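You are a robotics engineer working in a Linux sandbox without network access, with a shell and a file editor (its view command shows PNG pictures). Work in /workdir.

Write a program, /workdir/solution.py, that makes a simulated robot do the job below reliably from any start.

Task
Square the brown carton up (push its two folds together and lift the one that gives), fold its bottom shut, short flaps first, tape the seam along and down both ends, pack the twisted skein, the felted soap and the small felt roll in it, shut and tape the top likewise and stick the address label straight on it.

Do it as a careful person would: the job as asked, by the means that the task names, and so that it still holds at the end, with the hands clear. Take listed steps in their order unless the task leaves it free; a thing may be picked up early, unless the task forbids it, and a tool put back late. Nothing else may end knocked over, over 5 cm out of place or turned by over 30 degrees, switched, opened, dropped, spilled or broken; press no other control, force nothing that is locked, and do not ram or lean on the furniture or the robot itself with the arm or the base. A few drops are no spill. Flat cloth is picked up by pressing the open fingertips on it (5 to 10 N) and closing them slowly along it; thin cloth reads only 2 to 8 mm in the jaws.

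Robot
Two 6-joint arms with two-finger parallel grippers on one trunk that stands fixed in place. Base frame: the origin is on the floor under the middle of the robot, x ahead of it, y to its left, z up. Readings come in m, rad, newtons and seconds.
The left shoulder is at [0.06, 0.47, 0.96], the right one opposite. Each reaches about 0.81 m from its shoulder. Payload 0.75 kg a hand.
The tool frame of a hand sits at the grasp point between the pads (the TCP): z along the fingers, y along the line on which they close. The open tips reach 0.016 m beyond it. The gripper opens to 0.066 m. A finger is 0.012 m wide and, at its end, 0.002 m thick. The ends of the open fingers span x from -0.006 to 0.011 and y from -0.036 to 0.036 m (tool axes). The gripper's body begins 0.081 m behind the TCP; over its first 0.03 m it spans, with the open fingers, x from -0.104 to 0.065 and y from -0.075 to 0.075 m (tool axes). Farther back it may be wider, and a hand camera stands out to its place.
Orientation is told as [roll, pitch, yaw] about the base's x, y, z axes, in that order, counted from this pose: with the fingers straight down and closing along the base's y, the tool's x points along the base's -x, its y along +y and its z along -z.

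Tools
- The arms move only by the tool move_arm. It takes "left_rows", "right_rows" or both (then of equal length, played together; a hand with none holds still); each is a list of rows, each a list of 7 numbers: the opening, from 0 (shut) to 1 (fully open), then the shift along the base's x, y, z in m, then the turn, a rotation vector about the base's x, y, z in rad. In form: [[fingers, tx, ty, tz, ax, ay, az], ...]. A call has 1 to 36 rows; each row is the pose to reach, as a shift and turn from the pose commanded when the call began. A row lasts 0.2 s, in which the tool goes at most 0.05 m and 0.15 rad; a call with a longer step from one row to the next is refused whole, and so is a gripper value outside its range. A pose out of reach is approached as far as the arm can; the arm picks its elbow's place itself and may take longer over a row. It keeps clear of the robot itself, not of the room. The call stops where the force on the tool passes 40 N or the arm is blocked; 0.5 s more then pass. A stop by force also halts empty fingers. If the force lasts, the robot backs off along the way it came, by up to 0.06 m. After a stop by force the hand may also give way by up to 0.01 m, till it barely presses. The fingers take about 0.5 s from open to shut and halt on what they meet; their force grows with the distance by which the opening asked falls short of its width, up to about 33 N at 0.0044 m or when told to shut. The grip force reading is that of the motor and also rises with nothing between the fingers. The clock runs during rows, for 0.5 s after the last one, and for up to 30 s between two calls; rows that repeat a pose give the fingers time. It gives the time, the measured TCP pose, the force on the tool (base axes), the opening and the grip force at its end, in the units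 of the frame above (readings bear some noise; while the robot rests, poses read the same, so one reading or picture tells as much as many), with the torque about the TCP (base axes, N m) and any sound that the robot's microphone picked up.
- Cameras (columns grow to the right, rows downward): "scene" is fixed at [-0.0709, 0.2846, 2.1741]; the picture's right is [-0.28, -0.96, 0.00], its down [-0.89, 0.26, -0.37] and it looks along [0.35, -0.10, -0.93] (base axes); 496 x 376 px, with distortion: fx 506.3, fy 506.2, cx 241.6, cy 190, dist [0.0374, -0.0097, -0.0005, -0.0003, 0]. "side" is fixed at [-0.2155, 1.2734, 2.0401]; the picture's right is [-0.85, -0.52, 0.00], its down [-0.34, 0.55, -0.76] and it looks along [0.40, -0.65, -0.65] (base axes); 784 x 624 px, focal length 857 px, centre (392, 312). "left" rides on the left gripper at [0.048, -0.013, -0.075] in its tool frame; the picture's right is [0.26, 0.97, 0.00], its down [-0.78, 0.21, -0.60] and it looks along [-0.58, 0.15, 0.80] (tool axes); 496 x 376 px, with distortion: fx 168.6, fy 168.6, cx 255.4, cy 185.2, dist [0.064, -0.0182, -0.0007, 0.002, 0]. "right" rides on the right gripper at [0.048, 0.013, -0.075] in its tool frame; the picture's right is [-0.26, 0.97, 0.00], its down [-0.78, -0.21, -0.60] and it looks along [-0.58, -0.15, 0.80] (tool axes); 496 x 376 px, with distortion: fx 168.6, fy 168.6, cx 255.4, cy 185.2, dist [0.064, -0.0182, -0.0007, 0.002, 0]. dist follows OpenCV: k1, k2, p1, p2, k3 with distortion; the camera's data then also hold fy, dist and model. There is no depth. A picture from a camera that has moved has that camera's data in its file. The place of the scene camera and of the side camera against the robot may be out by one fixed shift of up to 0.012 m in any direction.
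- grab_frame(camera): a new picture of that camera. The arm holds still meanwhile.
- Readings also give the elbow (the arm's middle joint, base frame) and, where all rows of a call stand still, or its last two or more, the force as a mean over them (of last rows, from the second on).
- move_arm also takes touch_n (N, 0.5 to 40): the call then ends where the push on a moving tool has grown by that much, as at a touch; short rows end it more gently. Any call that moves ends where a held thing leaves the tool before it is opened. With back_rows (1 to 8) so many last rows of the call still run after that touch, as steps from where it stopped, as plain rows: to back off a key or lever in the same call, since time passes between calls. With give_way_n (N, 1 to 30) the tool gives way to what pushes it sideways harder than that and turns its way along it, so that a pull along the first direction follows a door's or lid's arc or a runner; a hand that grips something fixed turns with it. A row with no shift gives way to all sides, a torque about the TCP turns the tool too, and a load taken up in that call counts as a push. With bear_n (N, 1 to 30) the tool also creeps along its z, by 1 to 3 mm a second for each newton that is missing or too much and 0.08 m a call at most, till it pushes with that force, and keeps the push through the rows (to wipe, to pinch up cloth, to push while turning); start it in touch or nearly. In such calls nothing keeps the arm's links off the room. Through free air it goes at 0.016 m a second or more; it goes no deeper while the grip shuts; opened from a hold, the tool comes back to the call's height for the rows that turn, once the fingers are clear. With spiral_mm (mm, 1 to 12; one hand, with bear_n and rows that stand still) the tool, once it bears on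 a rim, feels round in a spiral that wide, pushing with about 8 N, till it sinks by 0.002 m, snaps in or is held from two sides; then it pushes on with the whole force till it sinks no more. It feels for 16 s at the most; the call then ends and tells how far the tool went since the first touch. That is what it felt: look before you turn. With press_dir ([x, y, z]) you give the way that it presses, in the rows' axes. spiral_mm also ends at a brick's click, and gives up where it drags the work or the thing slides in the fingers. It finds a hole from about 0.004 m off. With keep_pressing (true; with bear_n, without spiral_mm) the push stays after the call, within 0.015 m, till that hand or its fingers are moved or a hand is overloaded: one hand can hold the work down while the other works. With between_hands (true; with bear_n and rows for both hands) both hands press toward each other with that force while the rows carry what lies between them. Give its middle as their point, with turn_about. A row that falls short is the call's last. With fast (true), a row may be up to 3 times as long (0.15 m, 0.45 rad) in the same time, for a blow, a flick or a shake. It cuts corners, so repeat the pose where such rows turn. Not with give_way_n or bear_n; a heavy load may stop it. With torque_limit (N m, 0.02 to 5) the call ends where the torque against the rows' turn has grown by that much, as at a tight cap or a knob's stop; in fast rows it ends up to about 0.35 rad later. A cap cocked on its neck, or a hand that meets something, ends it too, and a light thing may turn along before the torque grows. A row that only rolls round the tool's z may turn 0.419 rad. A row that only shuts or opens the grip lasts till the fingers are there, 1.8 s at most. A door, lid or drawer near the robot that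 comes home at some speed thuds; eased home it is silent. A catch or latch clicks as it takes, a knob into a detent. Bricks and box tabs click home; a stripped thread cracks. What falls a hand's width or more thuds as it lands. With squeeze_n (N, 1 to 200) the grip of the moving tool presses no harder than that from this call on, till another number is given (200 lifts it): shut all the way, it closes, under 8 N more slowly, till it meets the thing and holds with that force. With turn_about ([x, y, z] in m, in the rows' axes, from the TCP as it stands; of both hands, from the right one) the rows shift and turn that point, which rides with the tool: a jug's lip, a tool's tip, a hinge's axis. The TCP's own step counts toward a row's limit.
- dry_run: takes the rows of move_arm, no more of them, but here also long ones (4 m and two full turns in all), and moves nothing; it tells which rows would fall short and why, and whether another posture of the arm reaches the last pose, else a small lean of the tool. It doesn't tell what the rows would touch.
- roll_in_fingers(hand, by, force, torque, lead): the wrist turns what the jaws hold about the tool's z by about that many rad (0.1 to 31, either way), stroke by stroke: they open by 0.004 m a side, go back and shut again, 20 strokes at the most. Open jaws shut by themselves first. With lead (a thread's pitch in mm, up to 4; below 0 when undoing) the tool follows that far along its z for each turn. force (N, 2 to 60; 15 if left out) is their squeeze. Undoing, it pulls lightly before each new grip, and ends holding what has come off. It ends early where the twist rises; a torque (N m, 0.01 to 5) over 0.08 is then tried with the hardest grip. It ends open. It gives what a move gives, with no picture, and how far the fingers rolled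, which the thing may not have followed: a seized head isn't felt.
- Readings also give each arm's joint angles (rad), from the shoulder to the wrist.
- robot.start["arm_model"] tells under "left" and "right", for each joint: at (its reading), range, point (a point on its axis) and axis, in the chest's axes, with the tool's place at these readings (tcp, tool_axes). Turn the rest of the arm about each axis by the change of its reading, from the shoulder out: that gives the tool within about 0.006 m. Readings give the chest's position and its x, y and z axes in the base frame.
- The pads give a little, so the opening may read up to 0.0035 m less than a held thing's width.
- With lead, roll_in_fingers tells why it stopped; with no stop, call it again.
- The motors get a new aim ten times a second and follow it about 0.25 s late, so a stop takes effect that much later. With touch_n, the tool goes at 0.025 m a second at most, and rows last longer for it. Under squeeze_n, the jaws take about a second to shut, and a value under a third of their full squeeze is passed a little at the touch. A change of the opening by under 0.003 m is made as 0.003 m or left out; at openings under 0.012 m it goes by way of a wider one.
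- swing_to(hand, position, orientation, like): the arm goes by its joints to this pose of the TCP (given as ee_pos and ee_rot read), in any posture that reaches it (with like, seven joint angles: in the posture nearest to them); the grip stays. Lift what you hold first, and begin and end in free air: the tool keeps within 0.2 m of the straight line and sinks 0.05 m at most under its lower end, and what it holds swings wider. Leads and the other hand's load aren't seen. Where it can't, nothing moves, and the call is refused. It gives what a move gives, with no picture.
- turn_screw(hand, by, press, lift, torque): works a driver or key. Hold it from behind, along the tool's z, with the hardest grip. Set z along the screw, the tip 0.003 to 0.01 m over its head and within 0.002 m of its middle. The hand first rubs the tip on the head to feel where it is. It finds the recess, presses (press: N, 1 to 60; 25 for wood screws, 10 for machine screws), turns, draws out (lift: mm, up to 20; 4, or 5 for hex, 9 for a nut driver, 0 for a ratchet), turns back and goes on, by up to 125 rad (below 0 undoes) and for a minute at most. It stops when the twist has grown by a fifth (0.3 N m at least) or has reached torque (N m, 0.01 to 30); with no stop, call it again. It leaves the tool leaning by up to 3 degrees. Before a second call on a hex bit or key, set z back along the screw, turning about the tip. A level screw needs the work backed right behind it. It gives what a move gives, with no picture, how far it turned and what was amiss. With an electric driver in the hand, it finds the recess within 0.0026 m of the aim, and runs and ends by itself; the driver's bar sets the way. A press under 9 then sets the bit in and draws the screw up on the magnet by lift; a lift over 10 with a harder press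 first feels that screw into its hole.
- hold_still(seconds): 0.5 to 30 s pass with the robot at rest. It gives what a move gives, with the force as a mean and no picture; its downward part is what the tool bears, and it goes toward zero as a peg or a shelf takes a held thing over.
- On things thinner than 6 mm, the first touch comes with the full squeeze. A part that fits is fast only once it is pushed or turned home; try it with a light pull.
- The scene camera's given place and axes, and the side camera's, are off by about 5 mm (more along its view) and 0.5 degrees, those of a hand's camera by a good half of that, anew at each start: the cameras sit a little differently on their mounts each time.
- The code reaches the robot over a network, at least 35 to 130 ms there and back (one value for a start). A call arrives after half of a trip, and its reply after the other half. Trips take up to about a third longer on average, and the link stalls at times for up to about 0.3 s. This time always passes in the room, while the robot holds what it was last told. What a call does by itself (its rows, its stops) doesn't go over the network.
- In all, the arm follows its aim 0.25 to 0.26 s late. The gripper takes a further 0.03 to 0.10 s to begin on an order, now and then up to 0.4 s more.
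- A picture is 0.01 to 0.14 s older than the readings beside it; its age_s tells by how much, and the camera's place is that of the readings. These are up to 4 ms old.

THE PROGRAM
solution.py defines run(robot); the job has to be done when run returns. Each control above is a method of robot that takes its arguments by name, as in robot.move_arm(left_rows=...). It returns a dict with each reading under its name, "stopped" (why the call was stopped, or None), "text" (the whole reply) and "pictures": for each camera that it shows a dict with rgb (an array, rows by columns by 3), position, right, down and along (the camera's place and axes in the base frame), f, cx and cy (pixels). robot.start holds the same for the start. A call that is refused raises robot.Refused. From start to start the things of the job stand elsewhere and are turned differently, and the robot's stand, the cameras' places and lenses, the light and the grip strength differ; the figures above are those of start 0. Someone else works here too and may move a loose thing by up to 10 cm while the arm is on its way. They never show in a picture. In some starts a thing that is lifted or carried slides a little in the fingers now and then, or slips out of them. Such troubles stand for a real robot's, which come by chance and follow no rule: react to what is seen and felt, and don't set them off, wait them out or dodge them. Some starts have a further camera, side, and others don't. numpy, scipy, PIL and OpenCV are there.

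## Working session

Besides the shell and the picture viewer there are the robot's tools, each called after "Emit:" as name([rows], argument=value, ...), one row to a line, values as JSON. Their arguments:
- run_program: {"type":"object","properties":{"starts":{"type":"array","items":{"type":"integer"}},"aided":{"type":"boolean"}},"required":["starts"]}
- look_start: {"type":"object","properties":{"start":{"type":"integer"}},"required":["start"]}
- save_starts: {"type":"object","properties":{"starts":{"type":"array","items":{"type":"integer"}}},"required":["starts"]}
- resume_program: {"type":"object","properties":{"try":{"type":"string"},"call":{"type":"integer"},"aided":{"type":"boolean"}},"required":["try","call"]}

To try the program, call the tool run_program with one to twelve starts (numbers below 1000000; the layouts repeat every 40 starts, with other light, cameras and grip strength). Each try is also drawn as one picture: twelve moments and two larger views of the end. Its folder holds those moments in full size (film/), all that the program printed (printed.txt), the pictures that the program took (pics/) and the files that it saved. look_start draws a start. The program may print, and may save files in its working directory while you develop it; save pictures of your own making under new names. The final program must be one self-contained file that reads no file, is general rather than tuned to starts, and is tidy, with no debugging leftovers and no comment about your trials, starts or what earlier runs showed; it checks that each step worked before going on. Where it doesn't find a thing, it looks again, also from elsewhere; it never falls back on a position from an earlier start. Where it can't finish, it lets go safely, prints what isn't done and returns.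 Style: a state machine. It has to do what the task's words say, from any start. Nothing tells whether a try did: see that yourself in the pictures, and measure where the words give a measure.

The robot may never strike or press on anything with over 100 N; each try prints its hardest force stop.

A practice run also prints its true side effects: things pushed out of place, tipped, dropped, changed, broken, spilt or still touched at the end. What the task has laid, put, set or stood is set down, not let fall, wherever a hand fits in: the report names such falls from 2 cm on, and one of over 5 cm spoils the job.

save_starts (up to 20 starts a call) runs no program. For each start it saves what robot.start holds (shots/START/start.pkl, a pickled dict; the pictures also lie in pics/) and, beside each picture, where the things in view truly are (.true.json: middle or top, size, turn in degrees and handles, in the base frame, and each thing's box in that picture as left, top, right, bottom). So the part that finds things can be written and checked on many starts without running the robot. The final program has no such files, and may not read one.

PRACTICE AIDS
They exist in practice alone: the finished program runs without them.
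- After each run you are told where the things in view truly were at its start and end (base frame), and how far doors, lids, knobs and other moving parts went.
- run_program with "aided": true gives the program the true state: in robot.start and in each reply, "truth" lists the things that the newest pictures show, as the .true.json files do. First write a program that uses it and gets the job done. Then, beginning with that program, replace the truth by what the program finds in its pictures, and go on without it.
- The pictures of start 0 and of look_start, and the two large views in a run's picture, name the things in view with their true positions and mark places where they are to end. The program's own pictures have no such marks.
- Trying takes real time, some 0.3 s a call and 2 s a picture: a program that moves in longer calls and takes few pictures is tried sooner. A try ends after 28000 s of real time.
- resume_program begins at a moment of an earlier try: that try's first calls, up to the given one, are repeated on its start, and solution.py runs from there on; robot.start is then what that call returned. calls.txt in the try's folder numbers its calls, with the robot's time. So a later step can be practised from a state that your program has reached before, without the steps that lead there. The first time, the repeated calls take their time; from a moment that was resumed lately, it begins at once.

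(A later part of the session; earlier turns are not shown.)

Emit:
run_program(starts=[79,84,89,90,91,92], aided=true)

```text
start 79: the program ran to its end; ended at 978 s after 563 calls; force stops 0; side effects: none; picture: runs/143_start79/film.png
truly, at the start (base frame, m): brown carton middle [0.406, 0.053, 0.742], turned -56.0 degrees; twisted skein middle [0.296, 0.317, 0.758], turned -104.0 degrees; brown carton inside top [0.368, 0.028, 0.813], turned -56.0 degrees; felted soap middle [0.416, 0.236, 0.756], turned -125.0 degrees; small felt roll middle [0.421, 0.444, 0.759], turned 57.0 degrees; address label middle [0.359, -0.468, 0.815], turned -77.0 degrees; leaflet middle [0.63, 0.286, 0.887], turned -88.0 degrees; brown carton front bottom flap middle [0.334, 0.005, 0.742], turned to 0.0 degrees (shut 90.0, open 0.0); brown carton back bottom flap middle [0.411, -0.111, 0.751], turned to 0.0 degrees (shut 90.0, open 0.0); brown carton left bottom flap middle [0.317, 0.037, 0.748], turned to 0.0 degrees (shut 90.0, open 0.0); brown carton back wall middle [0.483, -0.064, 0.751], turned to 178.0 degrees (shut 90.0, open 0.0); brown carton left wall middle [0.386, 0.082, 0.748], turned to 2.0 degrees (shut 90.0, open 0.0); brown carton front top flap middle [0.477, 0.101, 0.742], turned to 0.0 degrees (shut 90.0, open 0.0); brown carton left top flap middle [0.455, 0.128, 0.748], turned to 0.0 degrees (shut 90.0, open 0.0); brown carton back top flap middle [0.555, -0.016, 0.751], turned to 0.0 degrees (shut 90.0, open 0.0); teal tape gun middle [0.51, -0.267, 0.769], turned 10.0 degrees
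truly, at the end (base frame, m): brown carton middle [0.357, -0.05, 0.792], turned 152.0 degrees; twisted skein middle [0.349, -0.016, 0.766], turned -23.0 degrees; brown carton inside top [0.39, 0.013, 0.748], turned 152.0 degrees; felted soap middle [0.387, 0.051, 0.762], turned -31.0 degrees; small felt roll middle [0.357, 0.022, 0.787], turned 155.0 degrees; address label middle [0.381, 0.002, 0.845], turned -119.0 degrees; brown carton right top flap middle [0.326, 0.048, 0.839], turned to 89.9 degrees (shut 90.0, open 0.0); brown carton front top flap middle [0.374, -0.019, 0.843], turned to 90.3 degrees (shut 90.0, open 0.0); brown carton back top flap middle [0.403, 0.047, 0.843], turned to 90.3 degrees (shut 90.0, open 0.0); brown carton left top flap middle [0.451, -0.02, 0.839], turned to 90.7 degrees (shut 90.0, open 0.0); brown carton right wall middle [0.294, 0.064, 0.792], turned to 88.2 degrees (shut 90.0, open 0.0); brown carton back wall middle [0.42, 0.079, 0.792], turned to 91.8 degrees (shut 90.0, open 0.0); brown carton left wall middle [0.483, -0.035, 0.792], turned to 88.2 degrees (shut 90.0, open 0.0); brown carton front bottom flap middle [0.374, -0.019, 0.742], turned to 90.0 degrees (shut 90.0, open 0.0); brown carton back bottom flap middle [0.403, 0.047, 0.742], turned to 90.0 degrees (shut 90.0, open 0.0); leaflet middle [0.63, 0.286, 0.887], turned -88.0 degrees
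truly, parts that move: brown carton front bottom flap turns from 90 (shut) to 0 (open) degrees: 0 at the start, -4.6 to 90.5 on the way, 90 at the end; brown carton back bottom flap turns from 90 (shut) to 0 (open) degrees: 0 at the start, 0 to 90.4 on the way, 90 at the end; brown carton left bottom flap turns from 90 (shut) to 0 (open) degrees: 0 at the start, -1.6 to 106.2 on the way, 89.7 at the end; brown carton back wall turns from 90 (shut) to 0 (open) degrees: 178 at the start, 45 to 178 on the way, 91.8 at the end; brown carton left wall turns from 90 (shut) to 0 (open) degrees: 2 at the start, 2 to 135 on the way, 88.2 at the end; brown carton front top flap turns from 90 (shut) to 0 (open) degrees: 0 at the start, -36.1 to 90.4 on the way, 90.3 at the end; brown carton left top flap turns from 90 (shut) to 0 (open) degrees: 0 at the start, -1.1 to 164.3 on the way, 90.7 at the end; brown carton back top flap turns from 90 (shut) to 0 (open) degrees: 0 at the start, -35.5 to 90.4 on the way, 90.3 at the end
survey@0 make_room@31 clear@31 make_room@43 slide@43 inspect_lying@50 make_room@54 square@54 inspect_lying@73 stand_up@77 short@91 crease_far@110 near@123 right@146 left@152 take_gun@159 right_gun@167 tape@170 put_gun@209 check_tape@214 tip_over@222 set_upright@236 spread@250 pick@262 stow@272 pick@284 stow@297 pick@311 stow@321 pick@332 gather@338 short@350 crease_far@375 near@388 right@411 left@417 take_gun@424 right_gun@432 tape@435 put_gun@475 check_tape@480 take_label@492 take_label@510 stick_label@526 press_label@550 -> done

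start 84: the program ran to its end; ended at 983 s after 552 calls; force stops 0; side effects: none; picture: runs/143_start84/film.png
truly, at the start (base frame, m): brown carton middle [0.415, 0.21, 0.742], turned -90.0 degrees; twisted skein middle [0.376, 0.577, 0.758], turned -174.0 degrees; brown carton inside top [0.37, 0.21, 0.813], turned -90.0 degrees; felted soap middle [0.362, 0.468, 0.756], turned -18.0 degrees; small felt roll middle [0.534, 0.409, 0.759], turned 97.0 degrees; address label middle [0.445, -0.31, 0.815], turned -90.0 degrees; brown carton back bottom flap middle [0.329, 0.07, 0.751], turned to 0.0 degrees (shut 90.0, open 0.0); brown carton back wall middle [0.415, 0.07, 0.751], turned to 178.0 degrees (shut 90.0, open 0.0); brown carton front bottom flap middle [0.329, 0.21, 0.742], turned to 0.0 degrees (shut 90.0, open 0.0); teal tape gun middle [0.439, -0.143, 0.769], turned 6.0 degrees; leaflet middle [0.634, 0.42, 0.887], turned -90.0 degrees; brown carton back top flap middle [0.501, 0.07, 0.751], turned to 0.0 degrees (shut 90.0, open 0.0); brown carton left bottom flap middle [0.333, 0.245, 0.748], turned to 0.0 degrees (shut 90.0, open 0.0); brown carton left wall middle [0.415, 0.245, 0.748], turned to 2.0 degrees (shut 90.0, open 0.0); brown carton front top flap middle [0.501, 0.21, 0.742], turned to 0.0 degrees (shut 90.0, open 0.0); brown carton left top flap middle [0.497, 0.245, 0.748], turned to 0.0 degrees (shut 90.0, open 0.0)
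truly, at the end (base frame, m): brown carton middle [0.361, 0.009, 0.792], turned 154.0 degrees; twisted skein middle [0.346, 0.043, 0.766], turned 151.0 degrees; brown carton inside top [0.392, 0.073, 0.748], turned 154.0 degrees; felted soap middle [0.384, 0.111, 0.762], turned -26.0 degrees; small felt roll middle [0.355, 0.081, 0.785], turned 154.0 degrees; address label middle [0.376, 0.057, 0.845], turned -115.0 degrees; brown carton right top flap middle [0.326, 0.107, 0.839], turned to 90.0 degrees (shut 90.0, open 0.0); brown carton back top flap middle [0.402, 0.109, 0.843], turned to 90.3 degrees (shut 90.0, open 0.0); brown carton front top flap middle [0.377, 0.041, 0.843], turned to 90.3 degrees (shut 90.0, open 0.0); brown carton left top flap middle [0.453, 0.043, 0.839], turned to 90.0 degrees (shut 90.0, open 0.0); brown carton back wall middle [0.417, 0.141, 0.792], turned to 92.8 degrees (shut 90.0, open 0.0); brown carton right wall middle [0.293, 0.121, 0.792], turned to 87.2 degrees (shut 90.0, open 0.0); teal tape gun middle [0.44, -0.147, 0.769], turned 6.0 degrees; brown carton left wall middle [0.486, 0.029, 0.792], turned to 87.2 degrees (shut 90.0, open 0.0); brown carton back bottom flap middle [0.402, 0.109, 0.742], turned to 90.0 degrees (shut 90.0, open 0.0); brown carton front bottom flap middle [0.377, 0.041, 0.742], turned to 90.0 degrees (shut 90.0, open 0.0)
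truly, parts that move: brown carton back bottom flap turns from 90 (shut) to 0 (open) degrees: 0 at the start, -0.8 to 90.4 on the way, 90 at the end; brown carton back wall turns from 90 (shut) to 0 (open) degrees: 178 at the start, 45 to 178 on the way, 92.8 at the end; brown carton front bottom flap turns from 90 (shut) to 0 (open) degrees: 0 at the start, -4.6 to 90.5 on the way, 90 at the end; brown carton back top flap turns from 90 (shut) to 0 (open) degrees: 0 at the start, -36 to 90.3 on the way, 90.3 at the end; brown carton left bottom flap turns from 90 (shut) to 0 (open) degrees: 0 at the start, -2.2 to 109.5 on the way, 89.7 at the end; brown carton left wall turns from 90 (shut) to 0 (open) degrees: 2 at the start, 2 to 135 on the way, 87.2 at the end; brown carton front top flap turns from 90 (shut) to 0 (open) degrees: 0 at the start, -34.5 to 90.4 on the way, 90.3 at the end; brown carton left top flap turns from 90 (shut) to 0 (open) degrees: 0 at the start, -3.3 to 157.7 on the way, 90 at the end
  REACH square:1532 right short 0.019 to [0.411 0.097 0.827] q [ 0.99  1.03  0.72  0.11  0.97 -0.61]
  REACH square:1533 right short 0.019 to [ 0.405 -0.033  0.971] q [ 0.9   0.82  0.58  0.    1.74 -0.65]
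  FIT 76 bot 0.379 0.063 -47 sh-9 q0.72 -7,14,-0@-7/-0 -13,30,-0@8/0 -6,16,-0@9/1 1,1,-0@-0/0
  FIT 80 bot 0.394 0.031 -47 sh-9 q0.73 7,-18,-0@15/-0 3,-3,-0@-1/0 10,-15,-0@-4/1 16,-30,-0@9/0
fold_short: the carton has been moved
survey@0 make_room@31 slide@31 inspect_lying@35 make_room@39 square@39 inspect_lying@58 stand_up@62 short@80 recover@84 inspect@91 short@95 crease_far@114 near@128 right@151 left@157 take_gun@164 right_gun@172 tape@175 put_gun@214 check_tape@219 tip_over@227 set_upright@241 spread@255 pick@267 stow@280 pick@292 stow@305 pick@318 stow@339 pick@349 gather@355 short@367 crease_far@392 near@405 right@428 left@434 take_gun@441 right_gun@449 tape@452 put_gun@491 check_tape@496 take_label@508 stick_label@519 press_label@539 -> done

start 89: the program ran to its end; ended at 904 s after 529 calls; force stops 0; side effects: none; picture: runs/143_start89/film.png
truly, at the start (base frame, m): brown carton middle [0.388, 0.106, 0.742], turned -79.0 degrees; twisted skein middle [0.353, 0.394, 0.758], turned 94.0 degrees; brown carton inside top [0.344, 0.097, 0.813], turned -79.0 degrees; felted soap middle [0.503, 0.271, 0.756], turned -2.0 degrees; small felt roll middle [0.474, 0.393, 0.759], turned 156.0 degrees; address label middle [0.451, -0.46, 0.815], turned -56.0 degrees; brown carton back bottom flap middle [0.329, -0.048, 0.751], turned to 0.0 degrees (shut 90.0, open 0.0); brown carton back wall middle [0.414, -0.032, 0.751], turned to 178.0 degrees (shut 90.0, open 0.0); brown carton right wall middle [0.421, -0.067, 0.744], turned to 2.0 degrees (shut 90.0, open 0.0); leaflet middle [0.661, 0.258, 0.887], turned -89.0 degrees; brown carton back top flap middle [0.499, -0.016, 0.751], turned to 0.0 degrees (shut 90.0, open 0.0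); brown carton right top flap middle [0.502, -0.051, 0.744], turned to -0.0 degrees (shut 90.0, open 0.0); brown carton front bottom flap middle [0.303, 0.09, 0.742], turned to 0.0 degrees (shut 90.0, open 0.0); brown carton left bottom flap middle [0.301, 0.125, 0.748], turned to 0.0 degrees (shut 90.0, open 0.0); brown carton left top flap middle [0.463, 0.155, 0.748], turned to 0.0 degrees (shut 90.0, open 0.0); brown carton left wall middle [0.382, 0.14, 0.748], turned to 2.0 degrees (shut 90.0, open 0.0)
truly, at the end (base frame, m): brown carton middle [0.357, -0.052, 0.792], turned 152.0 degrees; twisted skein middle [0.347, -0.015, 0.766], turned 155.0 degrees; brown carton inside top [0.39, 0.011, 0.748], turned 152.0 degrees; felted soap middle [0.384, 0.049, 0.762], turned 153.0 degrees; small felt roll middle [0.357, 0.02, 0.79], turned 156.0 degrees; address label middle [0.382, -0.008, 0.845], turned 63.0 degrees; brown carton right top flap middle [0.325, 0.047, 0.839], turned to 90.0 degrees (shut 90.0, open 0.0); brown carton front top flap middle [0.373, -0.021, 0.843], turned to 90.3 degrees (shut 90.0, open 0.0); brown carton back top flap middle [0.401, 0.046, 0.843], turned to 90.3 degrees (shut 90.0, open 0.0); brown carton left top flap middle [0.449, -0.022, 0.839], turned to 90.0 degrees (shut 90.0, open 0.0); brown carton right wall middle [0.293, 0.063, 0.792], turned to 87.2 degrees (shut 90.0, open 0.0); brown carton back wall middle [0.418, 0.078, 0.792], turned to 92.8 degrees (shut 90.0, open 0.0); brown carton left wall middle [0.482, -0.037, 0.792], turned to 87.2 degrees (shut 90.0, open 0.0); teal tape gun middle [0.471, -0.242, 0.769], turned -4.0 degrees; brown carton front bottom flap middle [0.373, -0.021, 0.742], turned to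 90.0 degrees (shut 90.0, open 0.0); brown carton back bottom flap middle [0.401, 0.046, 0.742], turned to 90.0 degrees (shut 90.0, open 0.0)
truly, parts that move: brown carton back bottom flap turns from 90 (shut) to 0 (open) degrees: 0 at the start, -1.5 to 90.3 on the way, 90 at the end; brown carton back wall turns from 90 (shut) to 0 (open) degrees: 178 at the start, 45 to 178 on the way, 92.8 at the end; brown carton right wall turns from 90 (shut) to 0 (open) degrees: 2 at the start, 2 to 135 on the way, 87.2 at the end; brown carton back top flap turns from 90 (shut) to 0 (open) degrees: 0 at the start, -35.7 to 90.3 on the way, 90.3 at the end; brown carton right top flap turns from 90 (shut) to 0 (open) degrees: -0 at the start, -0 to 104.3 on the way, 90 at the end; brown carton front bottom flap turns from 90 (shut) to 0 (open) degrees: 0 at the start, -4.4 to 90.7 on the way, 90 at the end; brown carton left bottom flap turns from 90 (shut) to 0 (open) degrees: 0 at the start, -2 to 107.7 on the way, 89.7 at the end; brown carton left top flap turns from 90 (shut) to 0 (open) degrees: 0 at the start, -3 to 160.1 on the way, 90 at the end
survey@0 make_room@31 square@31 inspect_lying@50 stand_up@54 short@68 crease_far@87 near@101 right@124 left@130 take_gun@137 right_gun@145 tape@150 put_gun@187 check_tape@192 tip_over@200 set_upright@214 spread@228 pick@240 stow@250 pick@262 stow@274 pick@288 stow@301 pick@312 gather@318 short@330 crease_far@355 near@368 right@391 left@397 take_gun@404 right_gun@412 tape@417 put_gun@454 check_tape@459 take_label@470 take_label@483 stick_label@496 press_label@516 -> done

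start 90: the program ran to its end; ended at 942 s after 558 calls; force stops 0; side effects: none; picture: runs/143_start90/film.png
truly, at the start (base frame, m): brown carton middle [0.418, 0.104, 0.742], turned -82.0 degrees; twisted skein middle [0.466, 0.254, 0.758], turned -2.0 degrees; brown carton inside top [0.374, 0.097, 0.813], turned -82.0 degrees; felted soap middle [0.368, 0.346, 0.756], turned -4.0 degrees; small felt roll middle [0.452, 0.452, 0.759], turned 158.0 degrees; address label middle [0.562, -0.438, 0.815], turned -71.0 degrees; brown carton back bottom flap middle [0.352, -0.047, 0.751], turned to 0.0 degrees (shut 90.0, open 0.0); brown carton right bottom flap middle [0.36, -0.081, 0.744], turned to -0.0 degrees (shut 90.0, open 0.0); brown carton back wall middle [0.437, -0.035, 0.751], turned to 178.0 degrees (shut 90.0, open 0.0); brown carton right wall middle [0.442, -0.07, 0.744], turned to 2.0 degrees (shut 90.0, open 0.0); brown carton front bottom flap middle [0.333, 0.092, 0.742], turned to 0.0 degrees (shut 90.0, open 0.0); brown carton left bottom flap middle [0.332, 0.127, 0.748], turned to 0.0 degrees (shut 90.0, open 0.0); brown carton left wall middle [0.413, 0.138, 0.748], turned to 2.0 degrees (shut 90.0, open 0.0); brown carton left top flap middle [0.495, 0.15, 0.748], turned to 0.0 degrees (shut 90.0, open 0.0); leaflet middle [0.661, 0.271, 0.887], turned -86.0 degrees; brown carton back top flap middle [0.523, -0.023, 0.751], turned to 0.0 degrees (shut 90.0, open 0.0)
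truly, at the end (base frame, m): brown carton middle [0.359, -0.054, 0.792], turned 152.0 degrees; twisted skein middle [0.346, -0.021, 0.766], turned 153.0 degrees; brown carton inside top [0.392, 0.01, 0.748], turned 152.0 degrees; felted soap middle [0.385, 0.049, 0.762], turned 150.0 degrees; small felt roll middle [0.355, 0.016, 0.785], turned 153.0 degrees; address label middle [0.381, -0.012, 0.845], turned 63.0 degrees; brown carton right top flap middle [0.327, 0.046, 0.839], turned to 90.0 degrees (shut 90.0, open 0.0); brown carton front top flap middle [0.376, -0.022, 0.843], turned to 90.3 degrees (shut 90.0, open 0.0); brown carton back top flap middle [0.404, 0.045, 0.843], turned to 90.3 degrees (shut 90.0, open 0.0); brown carton left top flap middle [0.452, -0.023, 0.839], turned to 90.0 degrees (shut 90.0, open 0.0); brown carton right wall middle [0.295, 0.061, 0.792], turned to 87.2 degrees (shut 90.0, open 0.0); brown carton back wall middle [0.42, 0.076, 0.792], turned to 92.8 degrees (shut 90.0, open 0.0); brown carton left wall middle [0.484, -0.038, 0.792], turned to 87.2 degrees (shut 90.0, open 0.0); brown carton right bottom flap middle [0.327, 0.046, 0.745], turned to 89.7 degrees (shut 90.0, open 0.0); brown carton front bottom flap middle [0.376, -0.022, 0.742], turned to 90.0 degrees (shut 90.0, open 0.0); brown carton back bottom flap middle [0.404, 0.045, 0.742], turned to 90.0 degrees (shut 90.0, open 0.0)
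truly, parts that move: brown carton back bottom flap turns from 90 (shut) to 0 (open) degrees: 0 at the start, -1.4 to 90.3 on the way, 90 at the end; brown carton right bottom flap turns from 90 (shut) to 0 (open) degrees: -0 at the start, -2.7 to 158.8 on the way, 89.7 at the end; brown carton back wall turns from 90 (shut) to 0 (open) degrees: 178 at the start, 45 to 178 on the way, 92.8 at the end; brown carton right wall turns from 90 (shut) to 0 (open) degrees: 2 at the start, 2 to 135 on the way, 87.2 at the end; brown carton front bottom flap turns from 90 (shut) to 0 (open) degrees: 0 at the start, -5 to 90.5 on the way, 90 at the end; brown carton left bottom flap turns from 90 (shut) to 0 (open) degrees: 0 at the start, -6.3 to 101.8 on the way, 89.7 at the end; brown carton left wall turns from 90 (shut) to 0 (open) degrees: 2 at the start, 2 to 135 on the way, 87.2 at the end; brown carton left top flap turns from 90 (shut) to 0 (open) degrees: 0 at the start, -2.6 to 161.2 on the way, 90 at the end
  FIT 78 bot 0.379 0.045 -46 sh-10 q0.73 -8,13,-0@-4/0 -13,24,-0@9/1 -7,15,-0@15/1 -2,4,-0@-2/0
  FIT 82 bot 0.380 0.044 -46 sh-11 q0.75 -8,12,-0@-2/0 -11,23,-0@10/1 -5,15,-0@16/1 -2,5,-0@-3/0
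  REACH fold_short:1679 right short 0.015 to [0.434 0.03  0.921] q [0.8  0.86 0.74 0.43 1.28 0.  ]
  REACH leave_flap:1691 right short 0.010 to [ 0.483 -0.058  1.017] q [ 0.63  0.78  0.58  0.45  1.58 -0.05]
survey@0 make_room@31 slide@31 inspect_lying@37 make_room@41 square@41 inspect_lying@60 stand_up@64 short@78 spread@93 short@105 crease_far@124 near@137 right@160 left@166 take_gun@173 right_gun@181 tape@184 put_gun@225 check_tape@230 tip_over@238 set_upright@252 spread@266 pick@278 stow@288 pick@301 stow@313 pick@327 stow@340 pick@352 gather@358 short@370 crease_far@395 near@409 right@432 left@438 take_gun@445 right_gun@453 tape@456 put_gun@495 check_tape@500 take_label@511 stick_label@523 press_label@545 -> done

start 91: the program ran to its end; ended at 1101 s after 647 calls; force stops 0; side effects: none; picture: runs/143_start91/film.png
truly, at the start (base frame, m): brown carton middle [0.41, 0.197, 0.742], turned -84.0 degrees; twisted skein middle [0.412, 0.452, 0.758], turned -79.0 degrees; brown carton inside top [0.366, 0.193, 0.813], turned -84.0 degrees; felted soap middle [0.506, 0.401, 0.756], turned -73.0 degrees; small felt roll middle [0.594, 0.43, 0.759], turned 91.0 degrees; address label middle [0.622, -0.394, 0.815], turned -72.0 degrees; brown carton back bottom flap middle [0.339, 0.049, 0.751], turned to 0.0 degrees (shut 90.0, open 0.0); brown carton back wall middle [0.425, 0.058, 0.751], turned to 178.0 degrees (shut 90.0, open 0.0); brown carton front bottom flap middle [0.324, 0.189, 0.742], turned to 0.0 degrees (shut 90.0, open 0.0); brown carton back top flap middle [0.51, 0.067, 0.751], turned to 0.0 degrees (shut 90.0, open 0.0); brown carton left bottom flap middle [0.325, 0.224, 0.748], turned to 0.0 degrees (shut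 90.0, open 0.0); brown carton left wall middle [0.407, 0.232, 0.748], turned to 2.0 degrees (shut 90.0, open 0.0); teal tape gun middle [0.55, -0.167, 0.769], turned 16.0 degrees; brown carton front top flap middle [0.496, 0.206, 0.742], turned to 0.0 degrees (shut 90.0, open 0.0); brown carton left top flap middle [0.489, 0.241, 0.748], turned to 0.0 degrees (shut 90.0, open 0.0)
truly, at the end (base frame, m): brown carton middle [0.385, -0.052, 0.792], turned 150.0 degrees; twisted skein middle [0.37, -0.019, 0.766], turned -30.0 degrees; felted soap middle [0.415, 0.055, 0.762], turned -33.0 degrees; small felt roll middle [0.386, 0.02, 0.766], turned 147.0 degrees; address label middle [0.411, -0.013, 0.845], turned 60.0 degrees; brown carton front top flap middle [0.403, -0.021, 0.843], turned to 90.3 degrees (shut 90.0, open 0.0); brown carton right top flap middle [0.357, 0.049, 0.839], turned to 90.0 degrees (shut 90.0, open 0.0); brown carton back top flap middle [0.433, 0.045, 0.843], turned to 90.3 degrees (shut 90.0, open 0.0); brown carton left top flap middle [0.479, -0.025, 0.838], turned to 91.9 degrees (shut 90.0, open 0.0); brown carton right wall middle [0.325, 0.065, 0.792], turned to 87.2 degrees (shut 90.0, open 0.0); brown carton back wall middle [0.451, 0.075, 0.792], turned to 92.8 degrees (shut 90.0, open 0.0); brown carton left wall middle [0.51, -0.042, 0.792], turned to 87.2 degrees (shut 90.0, open 0.0); brown carton front bottom flap middle [0.403, -0.021, 0.742], turned to 90.0 degrees (shut 90.0, open 0.0); teal tape gun middle [0.549, -0.177, 0.769], turned 14.0 degrees; brown carton back bottom flap middle [0.433, 0.045, 0.742], turned to 90.0 degrees (shut 90.0, open 0.0); brown carton left bottom flap middle [0.479, -0.025, 0.745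], turned to 89.7 degrees (shut 90.0, open 0.0)
truly, parts that move: brown carton back bottom flap turns from 90 (shut) to 0 (open) degrees: 0 at the start, -15.9 to 90.4 on the way, 90 at the end; brown carton back wall turns from 90 (shut) to 0 (open) degrees: 178 at the start, 45 to 178 on the way, 92.8 at the end; brown carton front bottom flap turns from 90 (shut) to 0 (open) degrees: 0 at the start, -15.6 to 90.7 on the way, 90 at the end; brown carton back top flap turns from 90 (shut) to 0 (open) degrees: 0 at the start, -35.6 to 90.4 on the way, 90.3 at the end; brown carton left bottom flap turns from 90 (shut) to 0 (open) degrees: 0 at the start, -6.5 to 105 on the way, 89.7 at the end; brown carton left wall turns from 90 (shut) to 0 (open) degrees: 2 at the start, 2 to 135 on the way, 87.2 at the end; brown carton front top flap turns from 90 (shut) to 0 (open) degrees: 0 at the start, -33.7 to 90.4 on the way, 90.3 at the end; brown carton left top flap turns from 90 (shut) to 0 (open) degrees: 0 at the start, -4.6 to 172 on the way, 91.9 at the end
  REACH square:1532 right short 0.022 to [0.415 0.086 0.832] q [ 0.96  1.03  0.73  0.18  0.98 -0.78]
  REACH square:1533 right short 0.022 to [ 0.418 -0.047  0.973] q [ 0.87  0.82  0.58 -0.    1.74 -0.8 ]
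  FIT 68 bot 0.439 0.059 -38 sh-11 q0.68 -8,14,-0@-5/-1 -16,28,-0@11/1 -7,16,-0@13/1 1,1,-0@-0/0
  FIT 72 bot 0.469 0.020 -36 sh-1 q0.72 23,-23,-0@15/-1 2,-0,-0@1/1 20,-25,-0@-2/1 ?
  choose right [26.0] [ 0.9  0.8  0.6 -0.   1.3  0. ] 10.22
crease_far: right hand out of reach, approached as far as the arm can: row 3 (row 3: the arm would meet the other arm; short by 0.011 m and 0.0 rad)
  choose right [15.0, 180.0] [ 1.1  0.8  0.6 -0.3  1.5 -1.5] 3.98
  STOP 233 in row 7 (right hand): the held thing left the tool; the commanded pose is now the
take_gun: stopped in row 7 (right hand): the held thing left the tool; the commanded pose is now the measured one
survey@0 make_room@31 square@31 inspect_lying@50 stand_up@54 short@72 crease_far@87 recover@89 inspect@96 short@104 spread@119 short@131 spread@155 short@167 crease_far@176 near@189 right@212 left@218 take_gun@225 recover@233 inspect@238 right@242 left@248 take_gun@255 right_gun@266 tape@271 put_gun@308 check_tape@313 tip_over@321 set_upright@335 spread@349 pick@361 stow@371 pick@383 stow@394 pick@407 stow@420 pick@432 gather@438 short@450 crease_far@475 near@488 right@511 left@517 take_gun@524 right_gun@532 tape@538 put_gun@577 check_tape@582 take_label@593 stick_label@609 press_label@634 -> done

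start 92: the program ran to its end; ended at 929 s after 540 calls; force stops 0; side effects: none; picture: runs/143_start92/film.png
truly, at the start (base frame, m): brown carton middle [0.436, 0.101, 0.742], turned -91.0 degrees; twisted skein middle [0.356, 0.396, 0.758], turned -84.0 degrees; brown carton inside top [0.391, 0.102, 0.813], turned -91.0 degrees; felted soap middle [0.488, 0.394, 0.756], turned 17.0 degrees; small felt roll middle [0.465, 0.291, 0.759], turned -164.0 degrees; address label middle [0.555, -0.432, 0.815], turned -110.0 degrees; leaflet middle [0.656, 0.356, 0.887], turned -87.0 degrees; brown carton back bottom flap middle [0.347, -0.037, 0.751], turned to 0.0 degrees (shut 90.0, open 0.0); brown carton left wall middle [0.436, 0.137, 0.748], turned to 2.0 degrees (shut 90.0, open 0.0); brown carton left top flap middle [0.519, 0.135, 0.748], turned to 0.0 degrees (shut 90.0, open 0.0); brown carton back wall middle [0.433, -0.038, 0.751], turned to 178.0 degrees (shut 90.0, open 0.0); brown carton left bottom flap middle [0.354, 0.138, 0.748], turned to 0.0 degrees (shut 90.0, open 0.0); brown carton front bottom flap middle [0.349, 0.103, 0.742], turned to 0.0 degrees (shut 90.0, open 0.0); brown carton front top flap middle [0.522, 0.1, 0.742], turned to 0.0 degrees (shut 90.0, open 0.0); brown carton back top flap middle [0.52, -0.04, 0.751], turned to 0.0 degrees (shut 90.0, open 0.0); label printer plug middle [0.802, 0.18, 0.995], turned 90.0 degrees
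truly, at the end (base frame, m): brown carton middle [0.349, -0.05, 0.792], turned 153.0 degrees; twisted skein middle [0.338, -0.007, 0.766], turned 153.0 degrees; brown carton inside top [0.381, 0.014, 0.748], turned 153.0 degrees; felted soap middle [0.373, 0.059, 0.762], turned 154.0 degrees; small felt roll middle [0.346, 0.029, 0.786], turned -24.0 degrees; address label middle [0.362, -0.008, 0.845], turned -117.0 degrees; brown carton right top flap middle [0.316, 0.049, 0.839], turned to 90.0 degrees (shut 90.0, open 0.0); brown carton front top flap middle [0.365, -0.018, 0.843], turned to 90.2 degrees (shut 90.0, open 0.0); brown carton back top flap middle [0.392, 0.049, 0.843], turned to 90.3 degrees (shut 90.0, open 0.0); brown carton left top flap middle [0.441, -0.018, 0.839], turned to 90.0 degrees (shut 90.0, open 0.0); brown carton back wall middle [0.408, 0.081, 0.792], turned to 92.8 degrees (shut 90.0, open 0.0); brown carton right wall middle [0.283, 0.064, 0.792], turned to 87.2 degrees (shut 90.0, open 0.0); brown carton left wall middle [0.474, -0.033, 0.792], turned to 87.2 degrees (shut 90.0, open 0.0); brown carton front bottom flap middle [0.365, -0.018, 0.742], turned to 90.0 degrees (shut 90.0, open 0.0); brown carton back bottom flap middle [0.392, 0.049, 0.742], turned to 90.0 degrees (shut 90.0, open 0.0); brown carton left bottom flap middle [0.441, -0.018, 0.745], turned to 89.7 degrees (shut 90.0, open 0.0)
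truly, parts that move: brown carton back bottom flap turns from 90 (shut) to 0 (open) degrees: 0 at the start, -1.5 to 90.4 on the way, 90 at the end; brown carton left wall turns from 90 (shut) to 0 (open) degrees: 2 at the start, 2 to 135 on the way, 87.2 at the end; brown carton left top flap turns from 90 (shut) to 0 (open) degrees: 0 at the start, -2.2 to 158.6 on the way, 90 at the end; brown carton back wall turns from 90 (shut) to 0 (open) degrees: 178 at the start, 45 to 178 on the way, 92.8 at the end; brown carton left bottom flap turns from 90 (shut) to 0 (open) degrees: 0 at the start, -2.3 to 103.3 on the way, 89.7 at the end; brown carton front bottom flap turns from 90 (shut) to 0 (open) degrees: 0 at the start, -4.5 to 90.5 on the way, 90 at the end; brown carton front top flap turns from 90 (shut) to 0 (open) degrees: 0 at the start, -36.1 to 90.4 on the way, 90.2 at the end; brown carton back top flap turns from 90 (shut) to 0 (open) degrees: 0 at the start, -35.7 to 90.4 on the way, 90.3 at the end
  FIT 233 on  0.357 0.049 2 sh0 q0.80 5,0,1@-2/-1 5,-4,-0@2/1 ? 4,-5,1@8/6
  FIT 237 on  0.356 0.048 2 sh1 q0.82 5,-1,1@1/-1 4,-5,-1@3/1 ? 4,-6,2@10/6
survey@0 make_room@31 slide@31 inspect_lying@37 make_room@41 clear@41 make_room@53 square@53 inspect_lying@72 stand_up@76 short@90 crease_far@109 near@122 right@145 left@151 take_gun@158 right_gun@166 tape@169 put_gun@206 check_tape@211 tip_over@219 set_upright@233 spread@247 pick@259 stow@280 pick@292 stow@302 pick@315 stow@325 pick@336 gather@342 short@354 crease_far@379 near@393 right@416 left@422 take_gun@429 right_gun@437 tape@440 put_gun@477 check_tape@482 take_label@493 stick_label@506 press_label@527 -> done
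```

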